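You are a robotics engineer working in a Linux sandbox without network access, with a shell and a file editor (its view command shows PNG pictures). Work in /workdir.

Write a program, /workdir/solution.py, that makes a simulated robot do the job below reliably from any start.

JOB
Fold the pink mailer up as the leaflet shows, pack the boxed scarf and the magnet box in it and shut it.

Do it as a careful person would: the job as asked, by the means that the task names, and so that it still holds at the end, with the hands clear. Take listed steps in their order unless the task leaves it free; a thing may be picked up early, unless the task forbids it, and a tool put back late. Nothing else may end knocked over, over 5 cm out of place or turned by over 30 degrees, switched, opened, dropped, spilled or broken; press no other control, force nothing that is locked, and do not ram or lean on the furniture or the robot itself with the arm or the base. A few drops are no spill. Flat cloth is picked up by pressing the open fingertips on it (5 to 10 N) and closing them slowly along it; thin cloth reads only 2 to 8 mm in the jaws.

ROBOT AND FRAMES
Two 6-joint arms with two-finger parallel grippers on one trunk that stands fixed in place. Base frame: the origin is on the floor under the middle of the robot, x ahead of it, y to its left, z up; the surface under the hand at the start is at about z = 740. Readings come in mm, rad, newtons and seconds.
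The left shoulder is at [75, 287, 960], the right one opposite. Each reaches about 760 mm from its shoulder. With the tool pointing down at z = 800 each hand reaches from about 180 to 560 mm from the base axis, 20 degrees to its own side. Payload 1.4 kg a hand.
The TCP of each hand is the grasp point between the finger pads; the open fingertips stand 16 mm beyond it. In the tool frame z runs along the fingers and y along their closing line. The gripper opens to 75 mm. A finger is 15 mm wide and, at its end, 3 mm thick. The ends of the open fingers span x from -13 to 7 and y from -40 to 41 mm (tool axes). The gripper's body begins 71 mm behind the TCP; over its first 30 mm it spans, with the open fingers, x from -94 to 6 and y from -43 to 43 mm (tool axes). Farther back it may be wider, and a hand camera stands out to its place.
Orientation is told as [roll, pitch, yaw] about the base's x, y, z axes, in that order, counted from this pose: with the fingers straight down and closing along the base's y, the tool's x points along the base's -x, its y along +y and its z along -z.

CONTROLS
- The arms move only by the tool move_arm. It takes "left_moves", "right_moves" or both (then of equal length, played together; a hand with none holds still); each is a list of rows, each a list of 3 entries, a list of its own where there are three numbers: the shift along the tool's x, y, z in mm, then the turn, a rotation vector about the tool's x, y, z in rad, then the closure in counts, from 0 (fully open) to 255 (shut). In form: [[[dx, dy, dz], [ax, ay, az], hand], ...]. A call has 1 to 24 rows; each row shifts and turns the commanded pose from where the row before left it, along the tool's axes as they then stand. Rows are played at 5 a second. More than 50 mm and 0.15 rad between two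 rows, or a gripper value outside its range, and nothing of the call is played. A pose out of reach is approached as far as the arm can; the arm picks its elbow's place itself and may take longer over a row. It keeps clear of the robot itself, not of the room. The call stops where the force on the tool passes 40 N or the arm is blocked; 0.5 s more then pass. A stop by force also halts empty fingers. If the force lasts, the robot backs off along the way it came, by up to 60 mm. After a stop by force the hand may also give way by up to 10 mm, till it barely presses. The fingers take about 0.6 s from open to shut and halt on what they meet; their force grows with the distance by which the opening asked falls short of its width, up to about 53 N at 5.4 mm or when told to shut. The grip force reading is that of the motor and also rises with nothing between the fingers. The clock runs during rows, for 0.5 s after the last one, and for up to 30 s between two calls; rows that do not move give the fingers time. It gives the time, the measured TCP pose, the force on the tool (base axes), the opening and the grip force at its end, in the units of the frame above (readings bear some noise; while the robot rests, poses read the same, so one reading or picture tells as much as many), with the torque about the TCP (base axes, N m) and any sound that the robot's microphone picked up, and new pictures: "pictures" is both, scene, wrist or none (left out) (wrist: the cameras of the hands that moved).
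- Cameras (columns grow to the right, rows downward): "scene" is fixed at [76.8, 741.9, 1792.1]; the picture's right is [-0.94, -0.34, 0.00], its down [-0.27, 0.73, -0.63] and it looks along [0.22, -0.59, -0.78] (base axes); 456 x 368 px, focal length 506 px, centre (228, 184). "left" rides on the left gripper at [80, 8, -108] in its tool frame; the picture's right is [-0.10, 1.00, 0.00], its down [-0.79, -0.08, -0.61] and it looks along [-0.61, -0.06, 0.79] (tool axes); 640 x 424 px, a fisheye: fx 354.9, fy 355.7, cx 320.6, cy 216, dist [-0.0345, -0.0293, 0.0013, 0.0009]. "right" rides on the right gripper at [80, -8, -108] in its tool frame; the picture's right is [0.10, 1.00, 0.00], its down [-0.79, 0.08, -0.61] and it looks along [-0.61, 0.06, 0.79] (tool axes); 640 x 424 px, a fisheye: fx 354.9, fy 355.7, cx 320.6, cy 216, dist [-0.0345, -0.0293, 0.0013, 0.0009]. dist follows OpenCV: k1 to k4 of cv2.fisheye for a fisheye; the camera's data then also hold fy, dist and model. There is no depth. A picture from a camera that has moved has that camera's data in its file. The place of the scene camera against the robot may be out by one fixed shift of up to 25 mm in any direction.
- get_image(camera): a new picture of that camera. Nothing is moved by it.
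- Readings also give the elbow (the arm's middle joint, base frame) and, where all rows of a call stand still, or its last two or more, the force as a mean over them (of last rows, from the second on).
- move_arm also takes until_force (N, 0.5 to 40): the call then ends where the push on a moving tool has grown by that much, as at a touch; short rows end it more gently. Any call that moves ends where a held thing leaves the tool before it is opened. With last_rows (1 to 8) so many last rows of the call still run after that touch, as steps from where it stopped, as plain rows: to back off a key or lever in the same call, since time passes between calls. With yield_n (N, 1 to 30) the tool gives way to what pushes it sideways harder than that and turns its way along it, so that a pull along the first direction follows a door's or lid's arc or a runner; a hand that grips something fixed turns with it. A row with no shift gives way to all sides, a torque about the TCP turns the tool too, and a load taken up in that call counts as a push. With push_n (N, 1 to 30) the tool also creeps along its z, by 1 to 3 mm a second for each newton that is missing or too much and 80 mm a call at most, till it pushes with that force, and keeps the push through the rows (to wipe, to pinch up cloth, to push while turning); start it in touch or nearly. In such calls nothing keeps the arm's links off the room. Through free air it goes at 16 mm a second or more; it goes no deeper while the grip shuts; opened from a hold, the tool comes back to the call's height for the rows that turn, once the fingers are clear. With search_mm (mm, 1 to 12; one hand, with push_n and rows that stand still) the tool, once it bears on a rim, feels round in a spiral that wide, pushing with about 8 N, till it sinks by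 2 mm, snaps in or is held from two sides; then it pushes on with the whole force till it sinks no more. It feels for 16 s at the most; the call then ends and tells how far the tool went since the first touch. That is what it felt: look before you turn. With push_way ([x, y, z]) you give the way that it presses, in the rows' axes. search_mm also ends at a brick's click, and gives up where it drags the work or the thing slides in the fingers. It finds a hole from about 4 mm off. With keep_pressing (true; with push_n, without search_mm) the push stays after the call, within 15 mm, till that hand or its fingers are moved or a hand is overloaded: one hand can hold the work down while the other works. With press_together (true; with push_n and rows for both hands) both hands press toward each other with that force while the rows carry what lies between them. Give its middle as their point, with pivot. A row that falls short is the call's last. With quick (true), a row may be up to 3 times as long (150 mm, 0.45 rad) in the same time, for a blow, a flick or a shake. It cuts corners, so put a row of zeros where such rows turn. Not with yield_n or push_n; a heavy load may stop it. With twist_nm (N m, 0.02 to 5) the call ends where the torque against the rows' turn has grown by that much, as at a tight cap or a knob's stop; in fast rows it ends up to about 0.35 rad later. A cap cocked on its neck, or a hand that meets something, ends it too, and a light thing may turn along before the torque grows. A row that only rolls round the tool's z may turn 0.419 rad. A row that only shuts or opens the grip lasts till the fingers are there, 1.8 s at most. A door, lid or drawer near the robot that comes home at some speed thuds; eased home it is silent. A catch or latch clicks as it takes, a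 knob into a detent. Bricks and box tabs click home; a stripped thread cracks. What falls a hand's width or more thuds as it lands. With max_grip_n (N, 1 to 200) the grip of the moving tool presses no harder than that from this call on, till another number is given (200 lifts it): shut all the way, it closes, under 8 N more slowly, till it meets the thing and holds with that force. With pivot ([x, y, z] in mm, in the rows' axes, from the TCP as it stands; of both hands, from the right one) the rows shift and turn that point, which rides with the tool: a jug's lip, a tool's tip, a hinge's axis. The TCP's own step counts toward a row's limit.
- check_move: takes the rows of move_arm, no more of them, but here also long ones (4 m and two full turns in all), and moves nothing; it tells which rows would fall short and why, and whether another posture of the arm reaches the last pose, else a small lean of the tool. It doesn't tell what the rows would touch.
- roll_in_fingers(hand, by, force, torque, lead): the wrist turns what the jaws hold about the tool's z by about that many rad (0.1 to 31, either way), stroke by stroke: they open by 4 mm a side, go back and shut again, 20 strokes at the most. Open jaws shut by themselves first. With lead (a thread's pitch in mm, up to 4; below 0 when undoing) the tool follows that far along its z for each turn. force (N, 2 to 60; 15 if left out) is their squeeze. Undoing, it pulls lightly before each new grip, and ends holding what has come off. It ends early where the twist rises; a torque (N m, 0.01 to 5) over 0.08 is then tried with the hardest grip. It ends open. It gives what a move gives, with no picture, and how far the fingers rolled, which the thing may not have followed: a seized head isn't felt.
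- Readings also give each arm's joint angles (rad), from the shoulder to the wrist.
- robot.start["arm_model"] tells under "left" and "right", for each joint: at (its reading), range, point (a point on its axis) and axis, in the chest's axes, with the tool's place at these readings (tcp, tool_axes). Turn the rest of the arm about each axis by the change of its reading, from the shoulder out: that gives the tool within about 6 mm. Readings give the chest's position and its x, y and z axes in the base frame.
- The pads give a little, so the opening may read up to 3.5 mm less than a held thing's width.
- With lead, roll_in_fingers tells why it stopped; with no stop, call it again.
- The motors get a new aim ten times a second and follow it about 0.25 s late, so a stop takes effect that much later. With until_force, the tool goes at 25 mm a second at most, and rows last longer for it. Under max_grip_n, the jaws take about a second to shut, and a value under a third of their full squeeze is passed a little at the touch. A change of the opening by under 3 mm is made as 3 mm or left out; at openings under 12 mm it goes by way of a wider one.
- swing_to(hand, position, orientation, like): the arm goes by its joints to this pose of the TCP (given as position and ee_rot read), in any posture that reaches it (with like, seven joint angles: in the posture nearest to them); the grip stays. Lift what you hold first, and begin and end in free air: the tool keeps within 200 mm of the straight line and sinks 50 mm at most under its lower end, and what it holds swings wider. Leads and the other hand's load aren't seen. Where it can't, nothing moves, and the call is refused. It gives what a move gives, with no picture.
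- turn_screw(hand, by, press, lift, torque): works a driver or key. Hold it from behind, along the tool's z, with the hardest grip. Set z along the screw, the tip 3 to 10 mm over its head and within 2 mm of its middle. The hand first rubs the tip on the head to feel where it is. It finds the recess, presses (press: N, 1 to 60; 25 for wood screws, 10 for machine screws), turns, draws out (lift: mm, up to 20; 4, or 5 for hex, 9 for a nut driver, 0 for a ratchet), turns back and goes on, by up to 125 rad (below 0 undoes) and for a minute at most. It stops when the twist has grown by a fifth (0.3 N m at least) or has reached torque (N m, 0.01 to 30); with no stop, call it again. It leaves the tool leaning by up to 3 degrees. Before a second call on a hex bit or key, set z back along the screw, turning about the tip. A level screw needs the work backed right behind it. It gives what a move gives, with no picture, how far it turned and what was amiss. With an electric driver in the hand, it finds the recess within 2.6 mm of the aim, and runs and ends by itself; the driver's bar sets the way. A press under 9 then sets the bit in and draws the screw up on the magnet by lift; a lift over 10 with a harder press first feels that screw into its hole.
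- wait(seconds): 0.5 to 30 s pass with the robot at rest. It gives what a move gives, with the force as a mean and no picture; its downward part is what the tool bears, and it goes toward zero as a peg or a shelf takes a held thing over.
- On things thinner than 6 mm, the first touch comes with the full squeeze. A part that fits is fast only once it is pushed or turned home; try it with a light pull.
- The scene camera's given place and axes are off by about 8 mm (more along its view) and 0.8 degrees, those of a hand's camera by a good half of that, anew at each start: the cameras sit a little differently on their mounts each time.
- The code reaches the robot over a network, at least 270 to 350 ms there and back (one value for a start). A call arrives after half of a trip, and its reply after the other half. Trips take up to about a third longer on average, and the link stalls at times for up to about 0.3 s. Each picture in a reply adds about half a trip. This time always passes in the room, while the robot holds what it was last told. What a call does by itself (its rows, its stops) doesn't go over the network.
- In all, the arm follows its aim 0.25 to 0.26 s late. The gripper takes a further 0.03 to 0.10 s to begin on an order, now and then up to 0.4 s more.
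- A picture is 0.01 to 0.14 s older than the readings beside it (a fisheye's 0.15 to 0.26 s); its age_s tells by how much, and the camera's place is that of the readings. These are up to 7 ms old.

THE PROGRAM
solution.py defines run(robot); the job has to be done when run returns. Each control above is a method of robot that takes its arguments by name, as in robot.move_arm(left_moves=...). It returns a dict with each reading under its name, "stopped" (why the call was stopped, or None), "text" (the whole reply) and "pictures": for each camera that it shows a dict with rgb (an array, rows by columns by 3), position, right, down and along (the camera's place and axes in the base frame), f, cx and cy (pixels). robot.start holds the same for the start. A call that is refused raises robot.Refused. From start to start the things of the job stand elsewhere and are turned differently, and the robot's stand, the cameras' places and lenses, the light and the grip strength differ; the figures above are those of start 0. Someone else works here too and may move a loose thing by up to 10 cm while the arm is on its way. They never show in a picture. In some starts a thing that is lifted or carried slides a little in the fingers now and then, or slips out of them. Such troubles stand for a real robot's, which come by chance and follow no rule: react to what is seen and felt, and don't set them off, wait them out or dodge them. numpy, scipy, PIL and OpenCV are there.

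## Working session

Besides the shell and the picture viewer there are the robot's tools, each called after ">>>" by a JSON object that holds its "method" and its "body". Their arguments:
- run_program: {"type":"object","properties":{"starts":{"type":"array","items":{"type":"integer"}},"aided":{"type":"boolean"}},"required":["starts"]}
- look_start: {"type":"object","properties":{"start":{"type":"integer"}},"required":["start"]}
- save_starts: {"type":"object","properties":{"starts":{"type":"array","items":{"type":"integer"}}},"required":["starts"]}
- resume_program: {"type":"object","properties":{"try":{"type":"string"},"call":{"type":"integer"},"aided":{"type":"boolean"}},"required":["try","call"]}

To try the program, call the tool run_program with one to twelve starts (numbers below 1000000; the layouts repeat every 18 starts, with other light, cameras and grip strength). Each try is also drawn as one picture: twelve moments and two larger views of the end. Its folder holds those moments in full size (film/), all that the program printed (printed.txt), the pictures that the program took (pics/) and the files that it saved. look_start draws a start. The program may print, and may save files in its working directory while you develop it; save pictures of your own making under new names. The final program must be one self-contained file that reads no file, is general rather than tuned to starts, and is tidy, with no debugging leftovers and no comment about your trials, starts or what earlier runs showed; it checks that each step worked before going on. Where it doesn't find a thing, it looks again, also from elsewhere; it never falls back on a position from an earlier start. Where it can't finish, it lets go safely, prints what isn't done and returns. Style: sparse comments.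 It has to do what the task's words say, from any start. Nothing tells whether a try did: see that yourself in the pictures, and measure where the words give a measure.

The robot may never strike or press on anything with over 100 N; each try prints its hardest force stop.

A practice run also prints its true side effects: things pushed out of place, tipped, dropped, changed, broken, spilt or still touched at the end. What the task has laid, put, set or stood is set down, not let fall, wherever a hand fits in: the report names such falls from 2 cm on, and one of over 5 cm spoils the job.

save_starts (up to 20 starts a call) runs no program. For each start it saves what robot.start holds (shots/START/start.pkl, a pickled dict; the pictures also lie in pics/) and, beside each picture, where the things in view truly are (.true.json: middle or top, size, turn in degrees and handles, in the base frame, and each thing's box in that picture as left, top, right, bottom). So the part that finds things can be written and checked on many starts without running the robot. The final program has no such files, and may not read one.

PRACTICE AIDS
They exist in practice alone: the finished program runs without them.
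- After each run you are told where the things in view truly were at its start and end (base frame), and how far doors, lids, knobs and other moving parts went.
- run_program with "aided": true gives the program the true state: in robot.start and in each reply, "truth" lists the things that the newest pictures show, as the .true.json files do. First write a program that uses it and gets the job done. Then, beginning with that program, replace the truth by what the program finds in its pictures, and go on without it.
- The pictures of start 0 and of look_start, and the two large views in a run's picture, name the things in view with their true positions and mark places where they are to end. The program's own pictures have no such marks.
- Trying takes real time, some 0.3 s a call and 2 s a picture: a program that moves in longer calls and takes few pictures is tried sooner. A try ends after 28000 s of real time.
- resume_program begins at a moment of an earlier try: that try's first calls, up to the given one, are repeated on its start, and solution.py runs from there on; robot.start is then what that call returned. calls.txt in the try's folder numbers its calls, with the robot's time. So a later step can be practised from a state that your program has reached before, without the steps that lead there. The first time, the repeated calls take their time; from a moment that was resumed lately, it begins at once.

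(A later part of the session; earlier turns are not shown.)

View /workdir/tmp/a.png

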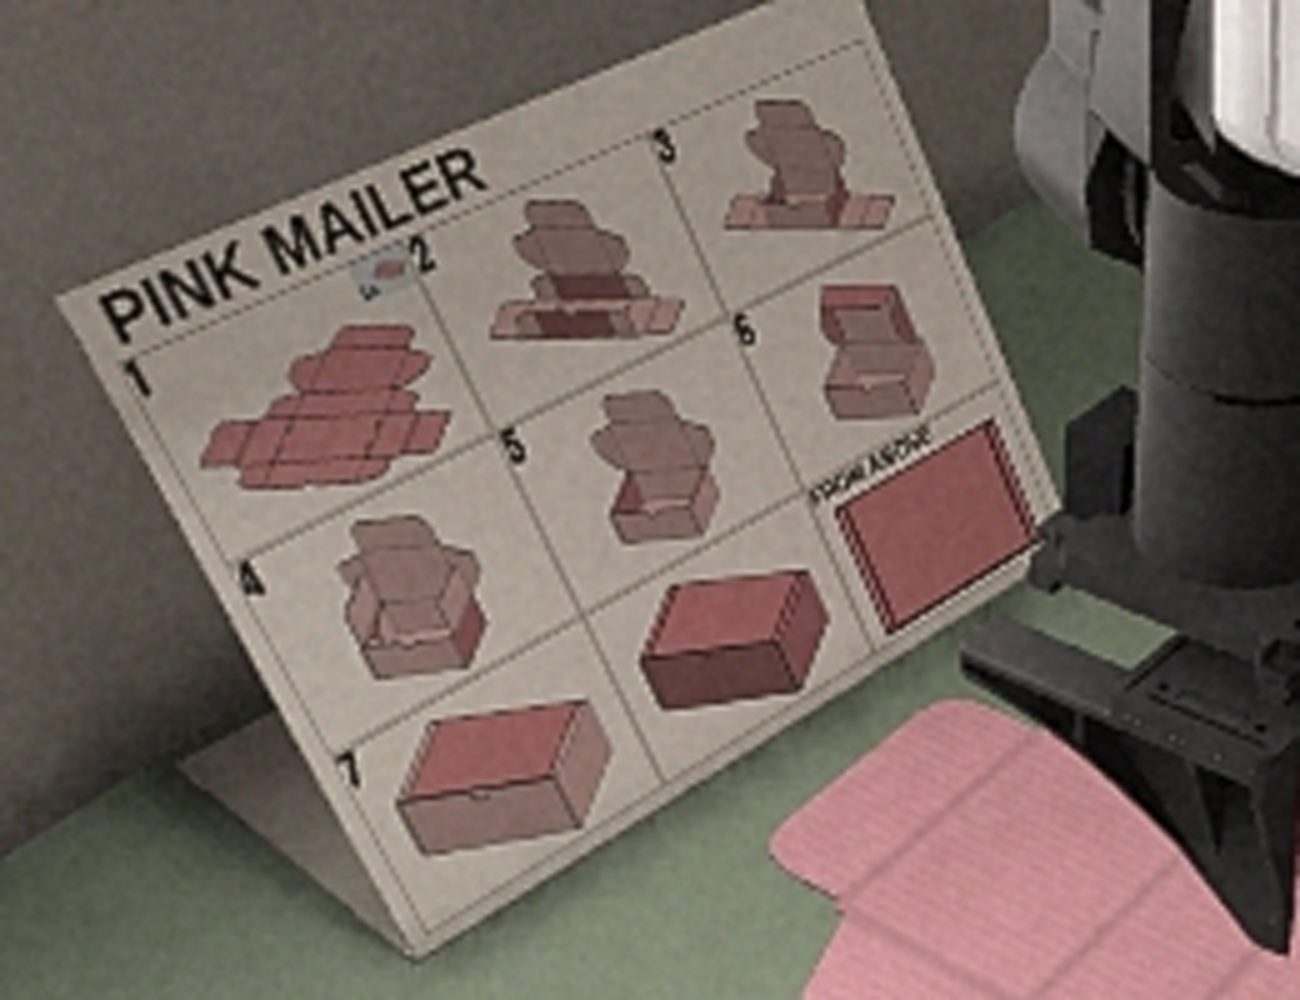

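View /workdir/tmp/b.png

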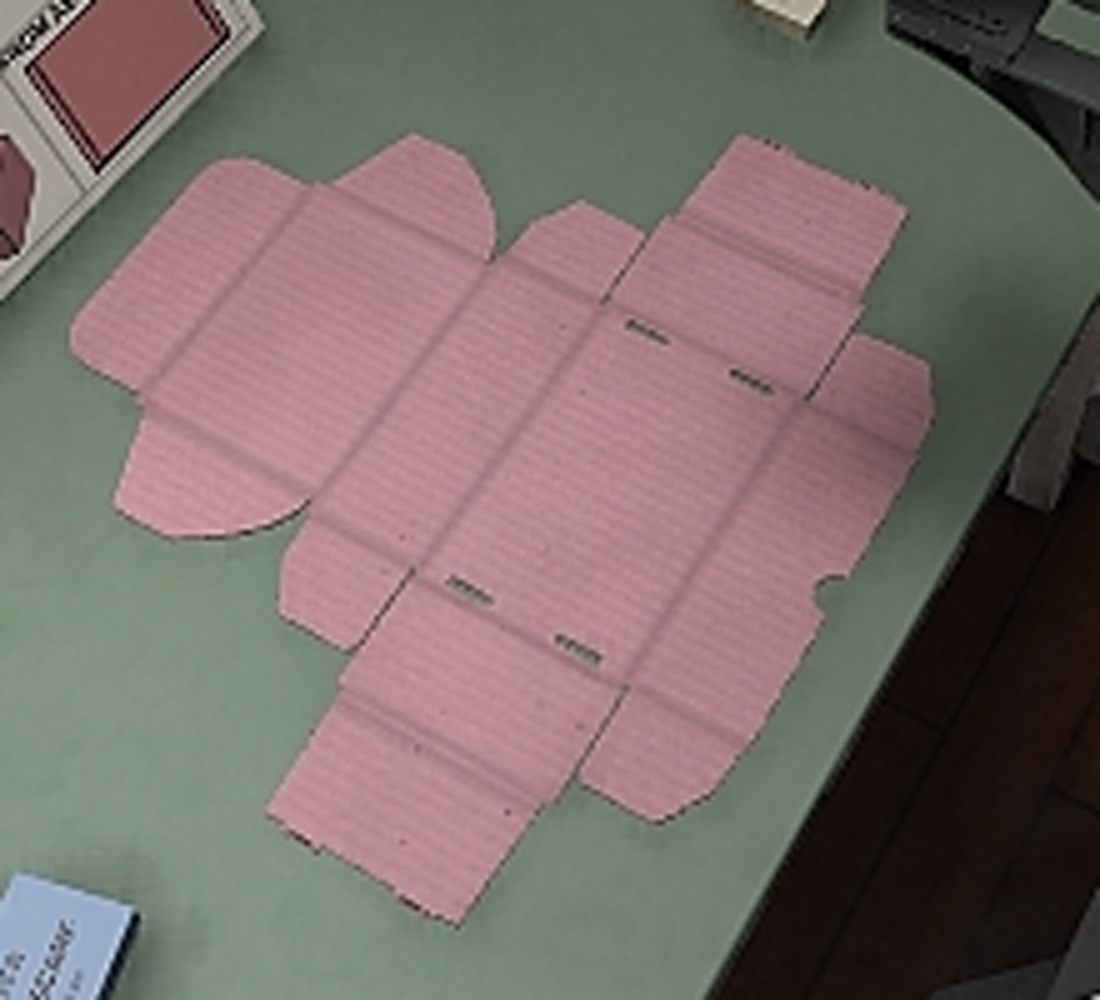

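View /workdir/tmp/scenes1.png

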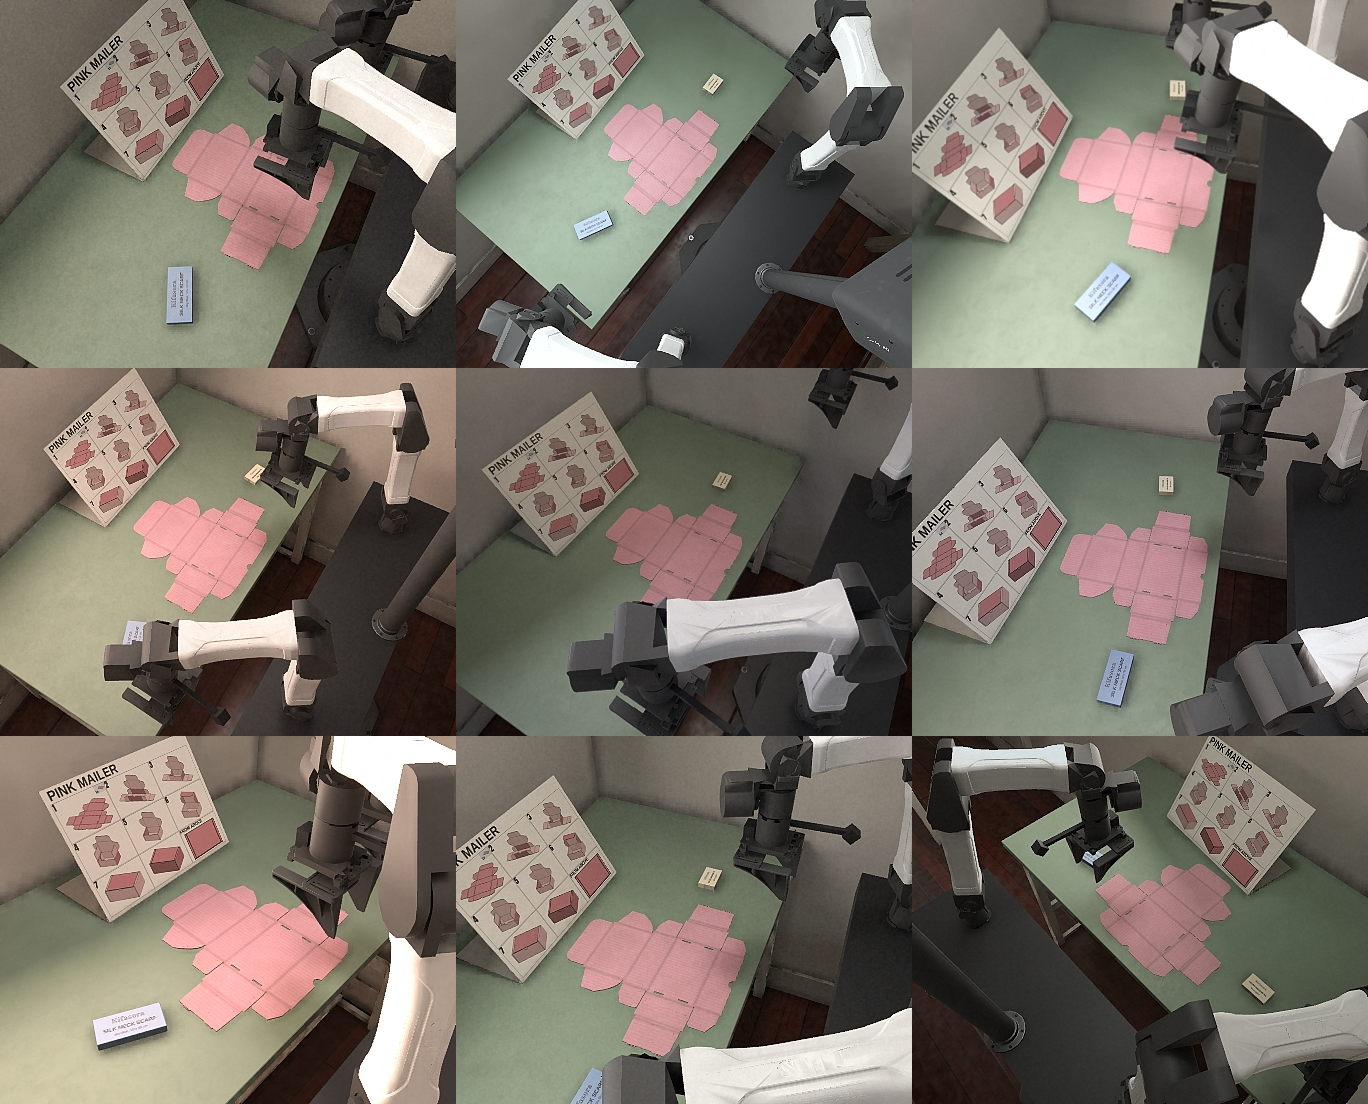

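```bash
cd /workdir; mkdir -p dev; cat > dev/base0.py <<'EOF'
import math, pickle
import numpy as np, cv2
from scipy.spatial.transform import Rotation as Rot
R0 = np.diag([-1.0, 1.0, -1.0])
def rpy(r,p,y): return Rot.from_euler('xyz',[r,p,y]).as_matrix()@R0
def D(*a): return [math.radians(x) for x in a]
def rv(R): return Rot.from_matrix(R).as_rotvec()
def rm(v): return Rot.from_rotvec(v).as_matrix()
class Bot:
    def __init__(s, robot):
        s.r=robot; s.last=robot.start; s.log=[]
        s.cmd={h:s.meas(h) for h in ('left','right')}
        s.g={h:int(round(255*(1-robot.start[h+'_opening']/75))) for h in ('left','right')}
    def meas(s,h):
        return np.array(s.last[h+'_position'],float), rpy(*s.last[h+'_ee_rot'])
    def go(s, left=None, right=None, step=30, ang=0.12, pictures='none', n=None, **kw):
        tg={h:t for h,t in (('left',left),('right',right)) if t is not None}
        N=1
        for h,t in tg.items():
            p0,Ra=s.cmd[h]; p,R=np.array(t[0],float),(t[1] if t[1] is not None else Ra)
            N=max(N,math.ceil(np.linalg.norm(p-p0)/step),math.ceil(np.linalg.norm(rv(Ra.T@R))/ang))
        N=max(N,n or 1)
        rows={}
        for h,t in tg.items():
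            p0,Ra=s.cmd[h]; p,R=np.array(t[0],float),(t[1] if t[1] is not None else Ra)
            if len(t)>2: s.g[h]=t[2]
            w=rv(Ra.T@R)/N; rows[h]=[]; Rc=Ra
            for i in range(N):
                rows[h].append([(Rc.T@((p-p0)/N)).tolist(),w.tolist(),int(s.g[h])]); Rc=Rc@rm(w)
            s.cmd[h]=(p,R)
        for i in range(0,N,24):
            s.last=s.r.move_arm(**{h+'_moves':r[i:i+24] for h,r in rows.items()},pictures=pictures if i+24>=N else 'none',**kw)
            if s.last['stopped']: print('STOP',s.last['stopped']); break
        s.log.append((dict(s.cmd),s.last))
        for h in tg:
            p,R=s.meas(h)
            print(h,'t',s.last['clock'],'p',p,'err',(p-s.cmd[h][0]).round(1),np.degrees(rv(R@s.cmd[h][1].T)).round(1),'F',s.last[h+'_contact_force'],'o',s.last[h+'_opening'])
        return s.last
    def pic(s,c):
        r=s.r.get_image(camera=c); s.log.append((dict(s.cmd),r)); return r
    def save(s): pickle.dump(s.log,open('log.pkl','wb'))
EOF
cat > dev/e1.py <<'EOF'
def run(robot):
    b=Bot(robot)
    print([m for m in dir(robot) if not m.startswith('_')])
    for t in robot.start.get('truth',[]): print(t)
    b.go(right=([300,-330,950],rpy(0,0,0)),left=([430,-20,960],rpy(*D(0,-35,0))),pictures='both')
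    print(b.last['text'])
    b.go(left=([520,-70,950],rpy(*D(0,-40,0))),pictures='wrist')
    b.go(left=([330,-80,900],rpy(*D(0,25,0))),pictures='wrist')
    b.go(left=([480,-80,900],rpy(*D(0,10,0))),pictures='wrist')
    for t in b.last.get('truth',[]): print(t)
    b.go(left=([330,60,830],rpy(*D(0,15,0))),pictures='wrist')
    b.go(left=([330,130,900],rpy(*D(0,0,-90))),right=([330,-60,870],rpy(0,0,0)),pictures='both')
    b.go(left=([330,130,900],rpy(*D(-30,0,0))@Rot.from_rotvec([0,0,1.57]).as_matrix()),pictures='both')
    b.go(right=([330,-60,870],rpy(0,0,0),255),pictures='both')
    b.pic('left')
    b.go(right=([330,-60,870],rpy(0,0,1.57),255),pictures='both')
    b.pic('left')
    b.go(right=([330,-60,870],rpy(0,0,1.57),0),pictures='both')
    b.pic('left')
    b.save()
EOF
cat dev/base0.py dev/e1.py > solution.py
```

```text
(no output)
```

>>> {"method": "run_program", "body": {"starts": [0], "aided": true}}

```text
start 0: the program ran to its end; ended at 26 s after 13 calls; force stops 0; side effects: none; picture: runs/002_start0/film.png
truly, at the start (base frame, mm): pink mailer middle [331.0, -80.0, 741.0], turned -90.0 degrees; boxed scarf middle [385.0, 270.0, 749.0], turned -118.0 degrees; pink mailer inside top [335.0, -80.0, 743.0], turned -90.0 degrees; magnet box middle [381.0, -399.0, 748.0], turned -89.0 degrees; pink mailer right front ear middle [248.0, -189.0, 741.0], turned to -0.0 degrees (shut 90.0, open 0.0); pink mailer left front ear middle [248.0, 29.0, 741.0], turned to -0.0 degrees (shut 90.0, open 0.0); pink mailer right outer wall middle [331.0, -199.0, 741.0], turned to -0.0 degrees (shut 90.0, open 0.0); pink mailer right wall top middle [331.0, -233.0, 741.0], turned to 0.0 degrees (shut 90.0, open 0.0); pink mailer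 left wall top middle [331.0, 73.0, 741.0], turned to 0.0 degrees (shut 90.0, open 0.0); pink mailer left outer wall middle [331.0, 39.0, 741.0], turned to -0.0 degrees (shut 90.0, open 0.0); pink mailer left inner wall middle [331.0, 106.0, 741.0], turned to 0.0 degrees (shut 90.0, open 0.0); pink mailer front wall middle [247.0, -80.0, 741.0], turned to 0.0 degrees (shut 90.0, open 0.0); pink mailer right inner wall middle [331.0, -266.0, 741.0], turned to 0.0 degrees (shut 90.0, open 0.0); pink mailer right back ear middle [414.0, -189.0, 741.0], turned to 0.0 degrees (shut 90.0, open 0.0); pink mailer back wall middle [416.0, -80.0, 741.0], turned to -0.0 degrees (shut 90.0, open 0.0); pink mailer left back ear middle [414.0, 29.0, 741.0], turned to 0.0 degrees (shut 90.0, open 0.0)
truly, at the end (base frame, mm): pink mailer middle [331.0, -80.0, 741.0], turned -90.0 degrees; boxed scarf middle [385.0, 270.0, 749.0], turned -118.0 degrees; pink mailer inside top [335.0, -80.0, 743.0], turned -90.0 degrees; magnet box middle [381.0, -399.0, 748.0], turned -89.0 degrees; pink mailer left inner wall middle [331.0, 106.0, 741.0], turned to 0.0 degrees (shut 90.0, open 0.0); pink mailer front wall middle [247.0, -80.0, 741.0], turned to 0.0 degrees (shut 90.0, open 0.0); pink mailer left wall top middle [331.0, 73.0, 741.0], turned to 0.0 degrees (shut 90.0, open 0.0); pink mailer back wall middle [416.0, -80.0, 741.0], turned to -0.0 degrees (shut 90.0, open 0.0); pink mailer left back ear middle [414.0, 29.0, 741.0], turned to 0.0 degrees (shut 90.0, open 0.0); pink mailer left outer wall middle [331.0, 39.0, 741.0], turned to -0.0 degrees (shut 90.0, open 0.0); pink mailer left front ear middle [248.0, 29.0, 741.0], turned to -0.0 degrees (shut 90.0, open 0.0); pink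 mailer right outer wall middle [331.0, -199.0, 741.0], turned to -0.0 degrees (shut 90.0, open 0.0); pink mailer left lid wing middle [499.0, 20.0, 741.0], turned to 0.0 degrees (shut 90.0, open 0.0); pink mailer right front ear middle [248.0, -189.0, 741.0], turned to -0.0 degrees (shut 90.0, open 0.0); pink mailer right back ear middle [414.0, -189.0, 741.0], turned to 0.0 degrees (shut 90.0, open 0.0); pink mailer right wall top middle [331.0, -233.0, 741.0], turned to 0.0 degrees (shut 90.0, open 0.0)
truly, parts that move: pink mailer right front ear turns from 90 (shut) to 0 (open) degrees: -0 at the start, -0 to -0 on the way, -0 at the end; pink mailer left front ear turns from 90 (shut) to 0 (open) degrees: -0 at the start, -0 to -0 on the way, -0 at the end; pink mailer right outer wall turns from 90 (shut) to 0 (open) degrees: -0 at the start, -0 to -0 on the way, -0 at the end; pink mailer right wall top turns from 90 (shut) to 0 (open) degrees: 0 at the start, 0 to 0 on the way, 0 at the end; pink mailer left wall top turns from 90 (shut) to 0 (open) degrees: 0 at the start, 0 to 0 on the way, 0 at the end; pink mailer left outer wall turns from 90 (shut) to 0 (open) degrees: -0 at the start, -0 to -0 on the way, -0 at the end; pink mailer left inner wall turns from 90 (shut) to 0 (open) degrees: 0 at the start, 0 to 0 on the way, 0 at the end; pink mailer front wall turns from 90 (shut) to 0 (open) degrees: 0 at the start, 0 to 0 on the way, 0 at the end
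ight wall top', 'centre': [331.0, -233.0, 741.0], 'moves': 'turns', 'axis': [-1.0, 0.0, 0.0], 'pivot': [331.0, -229.0, 741.0], 'now': 0.0, 'shut_open': [90.0, 0.0]}
{'name': 'pink mailer left lid wing', 'centre': [499.0, 20.0, 741.0], 'handles': [[509.0, 41.0, 741.0]], 'moves': 'turns', 'axis': [1.0, 0.0, 0.0], 'pivot': [497.0, -3.0, 741.0], 'now': 0.0, 'shut_open': [90.0, 0.0]}
{'name': 'pink mailer back wall', 'centre': [416.0, -80.0, 741.0], 'moves': 'turns', 'axis': [0.0, -1.0, 0.0], 'pivot': [385.0, -80.0, 741.0], 'now': -0.0, 'shut_open': [90.0, 0.0]}
{'name': 'pink mailer right lid wing', 'centre': [499.0, -179.0, 741.0], 'handles': [[510.0, -201.0, 741.0]], 'moves': 'turns', 'axis': [-1.0, 0.0, 0.0], 'pivot': [497.0, -157.0, 741.0], 'now': 0.0, 'shut_open': [90.0, 0.0]}
{'name': 'pink mailer right outer wall', 'centre': [331.0, -199.0, 741.0], 'moves': 'turns', 'axis': [-1.0, 0.0, 0.0], 'pivot': [331.0, -168.0, 741.0], 'now': -0.0, 'shut_open': [90.0, 0.0]}
{'name': 'pink mailer right front ear', 'centre': [248.0, -189.0, 741.0], 'handles': [[252.0, -207.0, 741.0]], 'moves': 'turns', 'axis': [-1.0, 0.0, 0.0], 'pivot': [246.0, -165.0, 741.0], 'now': -0.0, 'shut_open': [90.0, 0.0]}
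{'name': 'pink mailer left back ear', 'centre': [414.0, 29.0, 741.0], 'handles': [[410.0, 47.0, 741.0]], 'moves': 'turns', 'axis': [1.0, 0.0, 0.0], 'pivot': [416.0, 5.0, 741.0], 'now': 0.0, 'shut_open': [90.0, 0.0]}
{'name': 'mailer leaflet', 'centre': [740.0, -119.0, 873.0], 'size': [420.0, 193.0, 265.0], 'yaw': -99.0, 'tilt': 0, 'foot_top_z': [740.0, 1005.0]}
{'name': 'pink mailer right back ear', 'centre': [414.0, -189.0, 741.0], 'handles': [[410.0, -207.0, 741.0]], 'moves': 'turns', 'axis': [-1.0, 0.0, 0.0], 'pivot': [416.0, -165.0, 741.0], 'now': 0.0, 'shut_open': [90.0, 0.0]}
left t 9.5 p [463.   80.  789.2] err [133.   20.  -40.8] [  1.4 -48.2   0.1] F [4.6, -3.7, -2.0] o 75.0
left t 13.3 p [412.  147.7 832.2] err [ 82.   17.7 -67.8] [ -0.3 -48.2   1.1] F [4.3, -2.1, -4.0] o 75.0
right t 13.3 p [328.5 -59.8 870.7] err [-1.5  0.2  0.7] [0.3 0.2 1. ] F [-4.4, -4.2, 0.1] o 75.0
left t 15.7 p [414.  153.7 833.6] err [ 84.   23.7 -66.4] [  1.9 -48.1   1.4] F [1.1, -2.2, -0.2] o 75.0
right t 17.5 p [328.9 -59.3 870.5] err [-1.1  0.7  0.5] [0.2 0.  0.5] F [-0.1, -0.6, 1.6] o 0.0
right t 22.1 p [327.3 -60.  868.4] err [-2.7  0.  -1.6] [-0.4  0.7 -1.5] F [5.2, 4.7, -0.2] o 0.0
right t 24.5 p [327.7 -60.4 868.1] err [-2.3 -0.4 -1.9] [-0.4  0.7 -0.5] F [1.2, 0.6, -0.9] o 74.8
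```

```bash
cd /workdir; ls -R runs/002_start0 | head -70; grep -v "^{" runs/002_start0/printed.txt | cut -c1-600; cat runs/002_start0/calls.txt | cut -c1-200; grep -h "lid\|tuck" runs/002_start0/printed.txt
```

```text
runs/002_start0:
calls.txt
film
film.png
log.pkl
pics
printed.txt
solution.py

runs/002_start0/film:
00_0s.png
01_2s.png
02_2s.png
03_9s.png
04_13s.png
05_16s.png
06_16s.png
07_18s.png
08_22s.png
09_24s.png
10_24s.png
11_26s.png

runs/002_start0/pics:
000_left.json
000_left.png
000_right.json
000_right.png
000_scene.json
000_scene.png
001_left.json
001_left.png
001_right.json
001_right.png
001_scene.json
001_scene.png
002_left.json
002_left.png
003_left.json
003_left.png
004_left.json
004_left.png
005_left.json
005_left.png
007_left.json
007_left.png
007_right.json
007_right.png
007_scene.json
007_scene.png
008_left.json
008_left.png
008_scene.json
008_scene.png
009_right.json
009_right.png
009_scene.json
009_scene.png
010_left.json
010_left.png
011_right.json
011_right.png
011_scene.json
011_scene.png
012_left.json
012_left.png
013_right.json
013_right.png
013_scene.json
013_scene.png
['Refused', 'start']
left t 2.1 p [423.8 -15.7 958.4] err [-6.2  4.3 -1.6] [-0.1  1.8  0.1] F [-5.5, 7.0, -1.5] o 75.0
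right t 2.1 p [ 297.2 -328.2  950. ] err [-2.8  1.8  0. ] [-0.2  0.4 -1.1] F [0.5, 0.2, 2.4] o 75.0
clock: 2.1
left_position: [423.8, -15.7, 958.4]
left_ee_rot: [-0.003, -0.579, 0.004]
left_contact_force: [-5.5, 7.0, -1.5]
left_wrist_torque: [0.04, 0.09, 0.0]
left_opening: 75.0
left_grip_force: 0.1
left_joint angles: [0.794, 0.553, 0.0, 1.241, 0.916, 1.972, 0.709]
left_elbow: [170.9, 186.8, 1185.1]
right_position: [297.2, -328.2, 950.0]
right_ee_rot: [-0.004, 0.007, -0.019]
right_contact_force: [0.5, 0.2, 2.4]
right_wrist_torque: [0.06, 0.08, -0.07]
right_opening: 75.0
right_grip_force: 0.1
right_joint angles: [-0.101, 0.054, 0.0, 1.89, 1.204, 1.574, -0.082]
right_elbow: [94.1, -302.9, 1223.9]
left joints allow a turn about the tool's z of: [2.793, -1.222]
right joints allow a turn about the tool's z of: [2.269, -2.094]
chest position: [0.1, 0.1, 960.1]
chest axes: [[1.0, 0.0, 0.0], [0.0, 1.0, 0.0], [0.0, 0.0, 1.0]]
left t 4.3 p [517.8 -71.1 953.5] err [-2.2 -1.1  3.5] [-1.8 -0.3  0.2] F [-2.7, 1.4, -0.6] o 75.0
left t 5.6 p [513.4 -66.9 951.3] err [183.4  13.1  51.3] [ -0.6 -64.2   0.5] F [-2.0, 1.8, 0.9] o 75.0
left t 6.8 p [514.1 -67.5 956.9] err [34.1 12.5 56.9] [ -1.  -49.8   0.6] F [-1.9, 1.4, 0.9] o 75.0
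left t 9.5 p [463.   80.  789.2] err [133.   20.  -40.8] [  1.4 -48.2   0.1] F [4.6, -3.7, -2.0] o 75.0
left t 13.3 p [412.  147.7 832.2] err [ 82.   17.7 -67.8] [ -0.3 -48.2   1.1] F [4.3, -2.1, -4.0] o 75.0
right t 13.3 p [328.5 -59.8 870.7] err [-1.5  0.2  0.7] [0.3 0.2 1. ] F [-4.4, -4.2, 0.1] o 75.0
left t 15.7 p [414.  153.7 833.6] err [ 84.   23.7 -66.4] [  1.9 -48.1   1.4] F [1.1, -2.2, -0.2] o 75.0
right t 17.5 p [328.9 -59.3 870.5] err [-1.1  0.7  0.5] [0.2 0.  0.5] F [-0.1, -0.6, 1.6] o 0.0
right t 22.1 p [327.3 -60.  868.4] err [-2.7  0.  -1.6] [-0.4  0.7 -1.5] F [5.2, 4.7, -0.2] o 0.0
right t 24.5 p [327.7 -60.4 868.1] err [-2.3 -0.4 -1.9] [-0.4  0.7 -0.5] F [1.2, 0.6, -0.9] o 74.8
1 2.1 s move_arm
2 4.3 s move_arm
3 5.6 s move_arm
4 6.8 s move_arm
5 9.5 s move_arm
6 13.3 s move_arm
7 15.7 s move_arm
8 17.5 s move_arm
9 18.2 s get_image
10 22.1 s move_arm
11 22.8 s get_image
12 24.5 s move_arm
13 25.1 s get_image
{'name': 'pink mailer lid', 'centre': [499.0, -80.0, 741.0], 'moves': 'turns', 'axis': [0.0, -1.0, 0.0], 'pivot': [446.0, -80.0, 741.0], 'now': -0.0, 'shut_open': [90.0, 0.0]}
{'name': 'pink mailer tuck flap', 'centre': [578.0, -80.0, 741.0], 'handles': [[597.0, -80.0, 741.0]], 'moves': 'turns', 'axis': [0.0, -1.0, 0.0], 'pivot': [551.0, -80.0, 741.0], 'now': 0.0, 'shut_open': [90.0, 0.0]}
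{'name': 'pink mailer left lid wing', 'centre': [499.0, 20.0, 741.0], 'handles': [[509.0, 41.0, 741.0]], 'moves': 'turns', 'axis': [1.0, 0.0, 0.0], 'pivot': [497.0, -3.0, 741.0], 'now': 0.0, 'shut_open': [90.0, 0.0]}
{'name': 'pink mailer right lid wing', 'centre': [499.0, -179.0, 741.0], 'handles': [[510.0, -201.0, 741.0]], 'moves': 'turns', 'axis': [-1.0, 0.0, 0.0], 'pivot': [497.0, -157.0, 741.0], 'now': 0.0, 'shut_open': [90.0, 0.0]}
```

View /workdir/runs/002_start0/film.png

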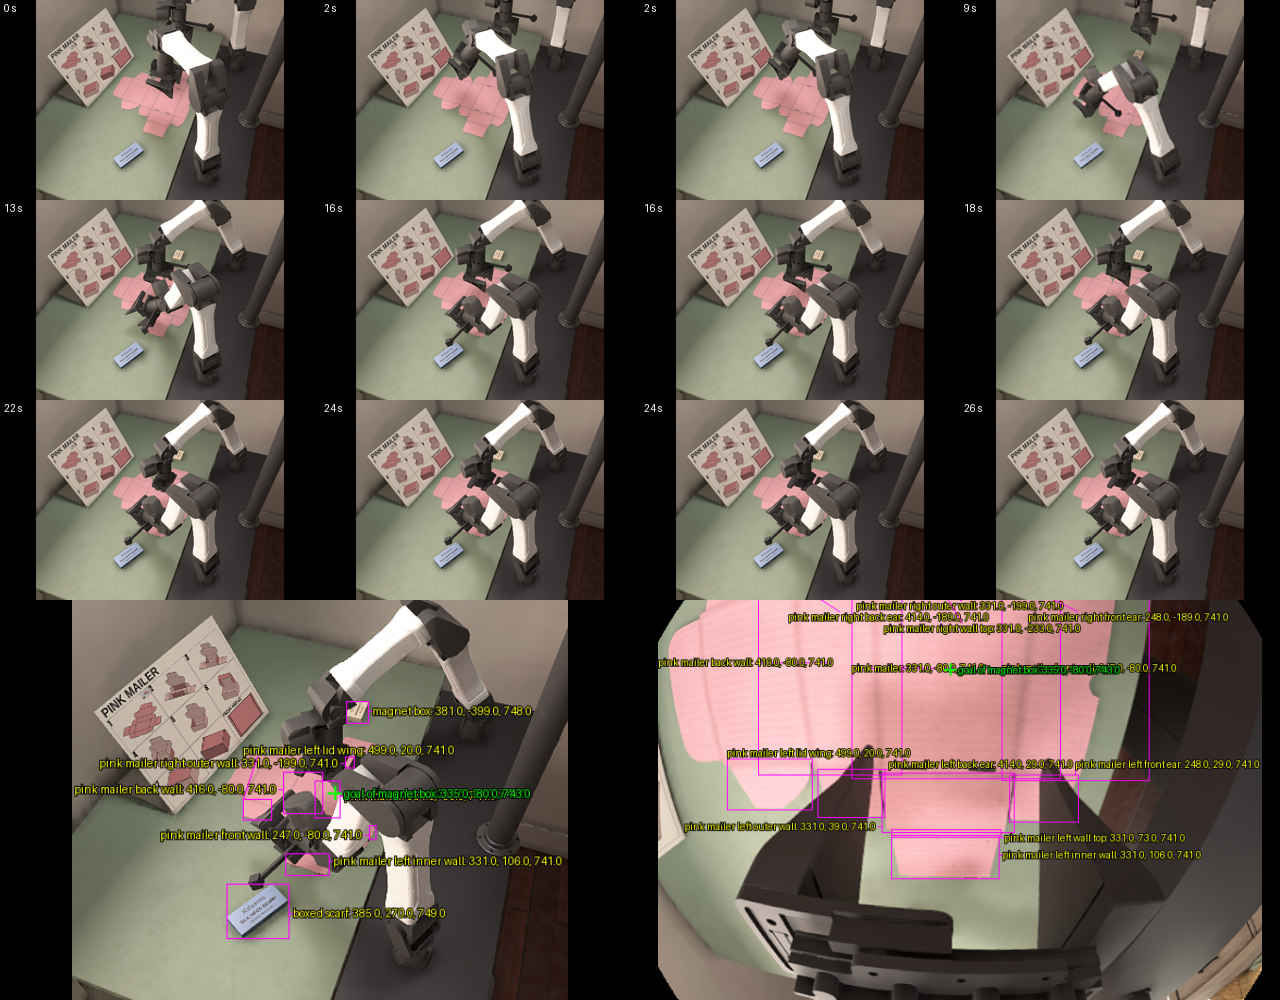

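```bash
cd /workdir; python3 -c "
import cv2,numpy as np,pickle
L=pickle.load(open('runs/002_start0/log.pkl','rb'))
print(L[2][1]['text'][:500])
im=cv2.imread('runs/002_start0/pics/002_left.png')
cv2.imwrite('tmp/a.png',cv2.resize(im[::-1,::-1],None,fx=2,fy=2,interpolation=cv2.INTER_CUBIC))
"
```

```text
clock: 5.6
left_position: [513.4, -66.9, 951.3]
left_ee_rot: [-0.016, -0.684, 0.012]
left_contact_force: [-2.0, 1.8, 0.9]
left_wrist_torque: [-0.09, -0.02, -0.01]
left_opening: 75.0
left_grip_force: 0.0
left_joint angles: [0.763, 1.127, 0.0, 0.286, 1.19, 2.018, 0.644]
left_elbow: [247.0, 121.0, 1073.0]
left hand out of reach, approached as far as the arm can: row 1 (row 1: the arm can't take that pose from this posture; short by 16.0 mm and 0.105 rad)
right_position: [298.3, -329.5, 949.6]
right
```

View /workdir/tmp/a.png

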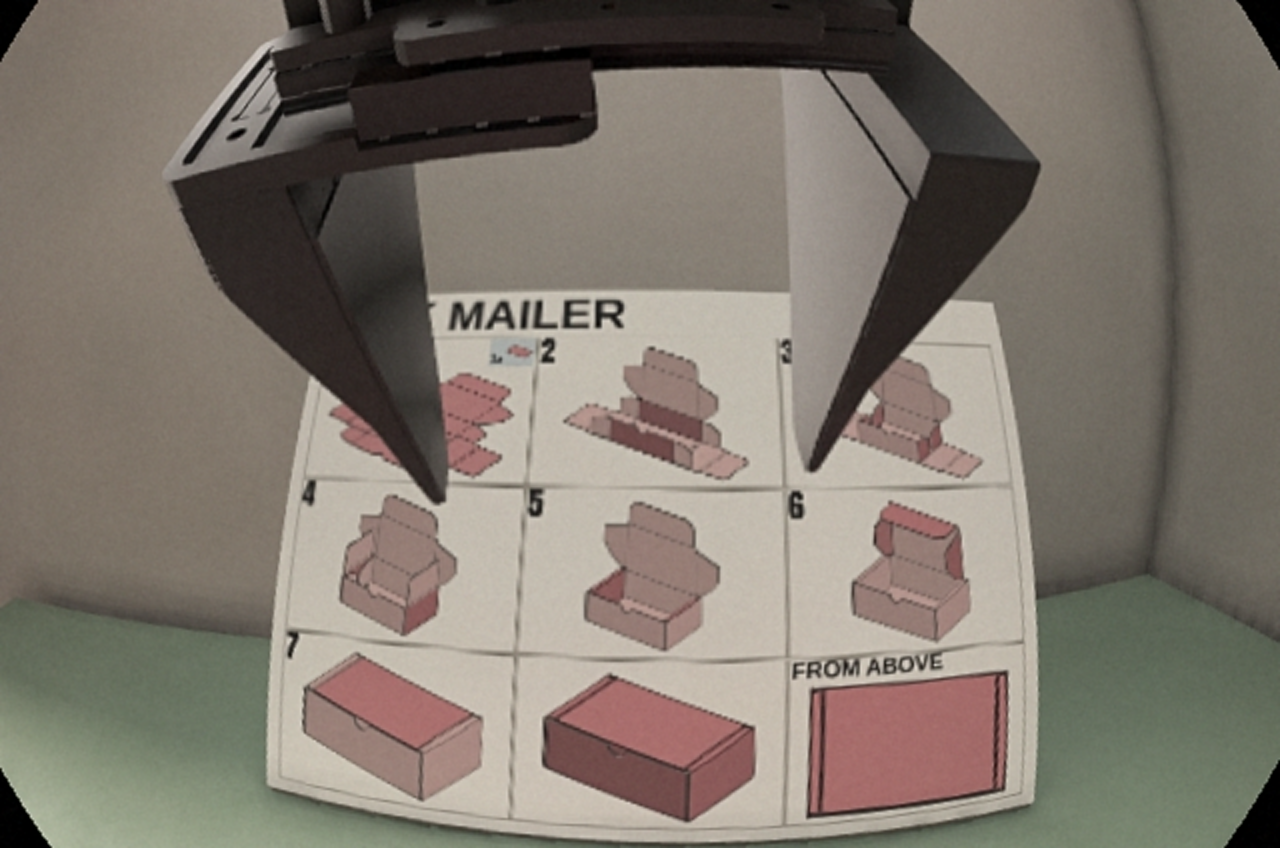

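```bash
cd /workdir; cat > tmp/kin.py <<'EOF'
import pickle,numpy as np
from scipy.spatial.transform import Rotation as Rot
np.set_printoptions(precision=4,suppress=True,linewidth=150)
for s in (0,1,5):
  d=pickle.load(open(f'shots/{s}/start.pkl','rb'))
  for h in ('left','right'):
    m=d['arm_model'][h]
    P=np.array(m['point']);A=np.array(m['axis']);q=np.array(m['at']);tcp=np.array(m['tcp']);R=np.array(m['tool_axes']).T
    q0=np.array([0,0,0,np.pi/2,0,np.pi/2,0])
    for i in range(7):
        if i==2: continue
        Q=Rot.from_rotvec(A[i]/np.linalg.norm(A[i])*(q0[i]-q[i])).as_matrix()
        for j in range(i+1,7):
            P[j]=P[i]+Q@(P[j]-P[i]);A[j]=Q@A[j]
        tcp=P[i]+Q@(tcp-P[i]);R=Q@R
    if s==0: print(P.round(1));print(A);print(R)
    print(s,h,tcp,P[4])
EOF
python3 tmp/kin.py
```

```text
[[ 60.  300.  -40.9]
 [ 80.  300.    0. ]
 [ 80.  300.    0. ]
 [ 80.  299.9 264. ]
 [325.  300.  324. ]
 [398.9 300.1 363.6]
 [434.3 300.  324.1]]
[[ 0.      0.     -1.    ]
 [-0.      1.      0.    ]
 [ 0.      0.      0.    ]
 [-0.      1.     -0.    ]
 [-0.      1.      0.    ]
 [-0.      0.0001  1.    ]
 [-1.     -0.0001 -0.    ]]
[[ 0.     -0.0001  1.    ]
 [-0.      1.      0.0001]
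 [-1.     -0.      0.    ]]
0 left [565.2518 300.0431 280.1581] [324.9515 300.0128 324.0303]
[[  60.  -300.   -40.9]
 [  80.  -299.9    0. ]
 [  80.  -299.9    0. ]
 [  80.  -300.   264. ]
 [ 325.  -299.9  324. ]
 [ 399.  -300.   363.5]
 [ 434.3 -300.   324. ]]
[[ 0.  0.  1.]
 [-0.  1.  0.]
 [ 0.  0.  0.]
 [-0.  1. -0.]
 [-0.  1. -0.]
 [ 0.  0. -1.]
 [ 1.  0.  0.]]
[[ 0.     -0.      1.    ]
 [ 0.0001  1.      0.    ]
 [-1.      0.      0.    ]]
0 right [ 565.2422 -300.0334  279.9702] [ 324.987  -299.9194  323.9608]
1 left [565.3553 299.9995 279.9764] [325.0485 299.9564 323.9869]
1 right [ 565.3036 -299.9948  280.0539] [ 324.9785 -299.9469  323.9702]
5 left [565.2723 299.9787 279.9749] [325.0264 299.9583 323.9809]
5 right [ 565.2883 -299.9703  280.0484] [ 324.9476 -299.9996  324.0237]
```

```bash
cd /workdir; cat > dev/kin.py <<'EOF'
import math
import numpy as np
import cv2
from scipy.spatial.transform import Rotation as Rot

R0 = np.diag([-1.0, 1.0, -1.0])
SIDE = {'left': 1, 'right': -1}
LIMITS = np.array([[-2.583, 3.019], [-1.536, 2.059], [0.035, 3.054],
                   [-1.536, 1.536], [0.035, 3.107], [-2.059, 2.059]])
FORE, FORE_UP = math.hypot(245, 60), math.atan2(60, 245)


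def vec(*a):
    return np.array(a, float)


def unit(v):
    return np.asarray(v, float) / np.linalg.norm(v)


def rm(v):
    return cv2.Rodrigues(np.asarray(v, float))[0]


def rv(R):
    return Rot.from_matrix(R).as_rotvec()


def rx(deg):
    return rm([math.radians(deg), 0, 0])


def ry(deg):
    return rm([0, math.radians(deg), 0])


def rz(deg):
    return rm([0, 0, math.radians(deg)])


def frame(R=np.eye(3), p=(0, 0, 0)):
    T = np.eye(4)
    T[:3, :3], T[:3, 3] = R, p
    return T


def inv(T):
    return frame(T[:3, :3].T, -T[:3, :3].T @ T[:3, 3])


def apply(T, pts):
    return np.asarray(pts, float) @ T[:3, :3].T + T[:3, 3]


def links(hand, q):
    """Shoulder, elbow, wrist and wrist-centre points and the tool's pose at these joint angles."""
    s = SIDE[hand]
    R = rm([0, 0, -s * q[0]])
    shoulder = vec(60, 300 * s, 960) + R @ [20, 0, 0]
    R = R @ rm([0, q[1], 0])
    elbow = shoulder + R @ [0, 0, 264]
    R = R @ rm([0, q[2] - math.pi / 2, 0])
    wrist = elbow + R @ [245, 0, 60]
    R = R @ rm([0, q[3], 0])
    centre = wrist + R @ [74, 0, 0]
    R = R @ rm([0, 0, s * (q[4] - math.pi / 2)]) @ rm([-s * q[5], 0, 0]) @ ry(90)
    return shoulder, elbow, wrist, centre, frame(R, centre + R @ [44, 0, 166.3])


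def joints(hand, T):
    """Joint angles for a tool pose and their least distance from a limit (below 0: out of reach)."""
    s = SIDE[hand]
    R = T[:3, :3]
    w = T[:3, 3] - R @ [44, 0, 166.3] - [60, 300 * s, 960]
    az = math.atan2(w[1], w[0])
    L = rm([0, 0, -az]) @ R
    z = L[:, 2]
    pitch = math.atan2(-z[2], z[0])
    yaw = math.asin(np.clip(z[1], -1, 1))
    x = (rm([0, pitch, 0]) @ rm([0, 0, yaw])).T @ L[:, 0]
    roll = math.atan2(x[1], -x[2])
    r = math.hypot(w[0], w[1]) - 20 - 74 * math.cos(pitch)
    h = w[2] + 74 * math.sin(pitch)
    d = math.hypot(r, h)
    c = (d * d - 264 ** 2 - FORE ** 2) / (2 * 264 * FORE)
    bend = math.acos(np.clip(c, -1, 1))
    q1 = math.atan2(r, h) - math.atan2(FORE * math.sin(bend), 264 + FORE * math.cos(bend))
    q2 = bend + FORE_UP
    q = vec(-s * az, q1, q2, pitch - q1 - q2 + math.pi / 2, math.pi / 2 + s * yaw, -s * roll)
    slack = min((q - LIMITS[:, 0]).min(), (LIMITS[:, 1] - q).min(), (508 - d) / 100)
    return q, slack
EOF
cat > tmp/t.py <<'EOF'
import sys,pickle; sys.path.insert(0,'dev')
from kin import *
np.set_printoptions(precision=3,suppress=True,linewidth=150)
L=pickle.load(open('runs/002_start0/log.pkl','rb'))
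for c,r in L:
  for h in SIDE:
    if h+'_position' not in r: print(r.keys(), r['text']); break
    q=np.delete(r[h+'_joint angles'],2)
    T=frame(Rot.from_euler('xyz',r[h+'_ee_rot']).as_matrix()@R0,r[h+'_position'])
    F=links(h,q)[-1]
    print(h,F[:3,3]-T[:3,3],rv(F[:3,:3]@T[:3,:3].T),joints(h,T)[0]-q,round(joints(h,T)[1],2))
EOF
python3 tmp/t.py | head -30
```

```text
left [0.335 0.27  0.129] [-0.001 -0.002  0.001] [ 0.001  0.001 -0.002  0.002 -0.001  0.   ] 0.55
right [ 0.035 -0.     0.156] [ 0.001 -0.    -0.   ] [ 0.001  0.     0.001 -0.     0.001  0.001] 0.33
left [-0.404 -0.242  0.239] [-0. -0. -0.] [-0.001  0.009 -0.018  0.009 -0.    -0.   ] -0.08
right [ 0.063 -0.002  0.234] [-0.    -0.001 -0.   ] [0.    0.001 0.    0.    0.    0.   ] 0.34
left [ 0.11  -0.192 -0.289] [ 0.001 -0.002  0.001] [-0.001 -0.002  0.003 -0.001 -0.002 -0.   ] -0.08
right [ 0.063 -0.002  0.334] [-0.    -0.001 -0.   ] [ 0.     0.001  0.    -0.     0.     0.   ] 0.34
left [-0.018 -0.139 -0.026] [-0.  0. -0.] [-0.    -0.008  0.016 -0.008  0.    -0.   ] -0.08
right [ 0.043 -0.    -0.106] [ 0.     0.001 -0.   ] [ 0.    -0.001  0.    -0.     0.     0.   ] 0.34
left [ 0.201 -0.222 -0.216] [ 0.    -0.     0.001] [-0.    -0.001  0.001  0.    -0.001 -0.001] 1.22
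right [ 0.043 -0.    -0.006] [ 0.     0.001 -0.   ] [ 0.    -0.001  0.001 -0.001  0.     0.   ] 0.34
left [-0.374 -0.286  0.019] [-0.001 -0.001 -0.   ] [-0.001  0.001 -0.001  0.002 -0.    -0.001] 0.63
right [-0.131 -0.506  0.18 ] [-0.001  0.    -0.001] [ 0.     0.001 -0.001 -0.001 -0.001 -0.001] 0.51
left [-0.183 -0.341 -0.105] [ 0.002 -0.001 -0.   ] [-0.002 -0.001 -0.001  0.002 -0.003  0.   ] 0.37
right [-0.074 -0.421 -0.087] [-0.001  0.002  0.   ] [ 0.001 -0.001  0.001 -0.003  0.     0.001] 0.52
left [ 0.239 -0.027  0.342] [-0.    -0.001  0.001] [-0.     0.     0.     0.001 -0.002 -0.001] 0.36
right [-0.174  0.365  0.016] [-0.     0.001  0.001] [-0.001 -0.001  0.002 -0.001  0.001  0.   ] 0.52
dict_keys(['stopped', 'text', 'taken', 'truth', 'pictures']) taken
left [ 0.339 -0.127  0.342] [-0.    -0.001  0.001] [-0.001  0.     0.001  0.    -0.002 -0.001] 0.36
right [0.306 0.461 0.429] [ 0.001 -0.002  0.   ] [-0.     0.     0.002 -0.    -0.    -0.   ] 0.51
dict_keys(['stopped', 'text', 'taken', 'truth', 'pictures']) taken
left [-0.249  0.196 -0.26 ] [0.    0.001 0.001] [-0.    -0.    -0.001  0.    -0.002 -0.001] 0.36
right [-0.014  0.095 -0.132] [-0.001  0.001  0.   ] [-0.    -0.001  0.001 -0.001 -0.    -0.   ] 0.51
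dict_keys(['stopped', 'text', 'taken', 'truth', 'pictures']) taken
```

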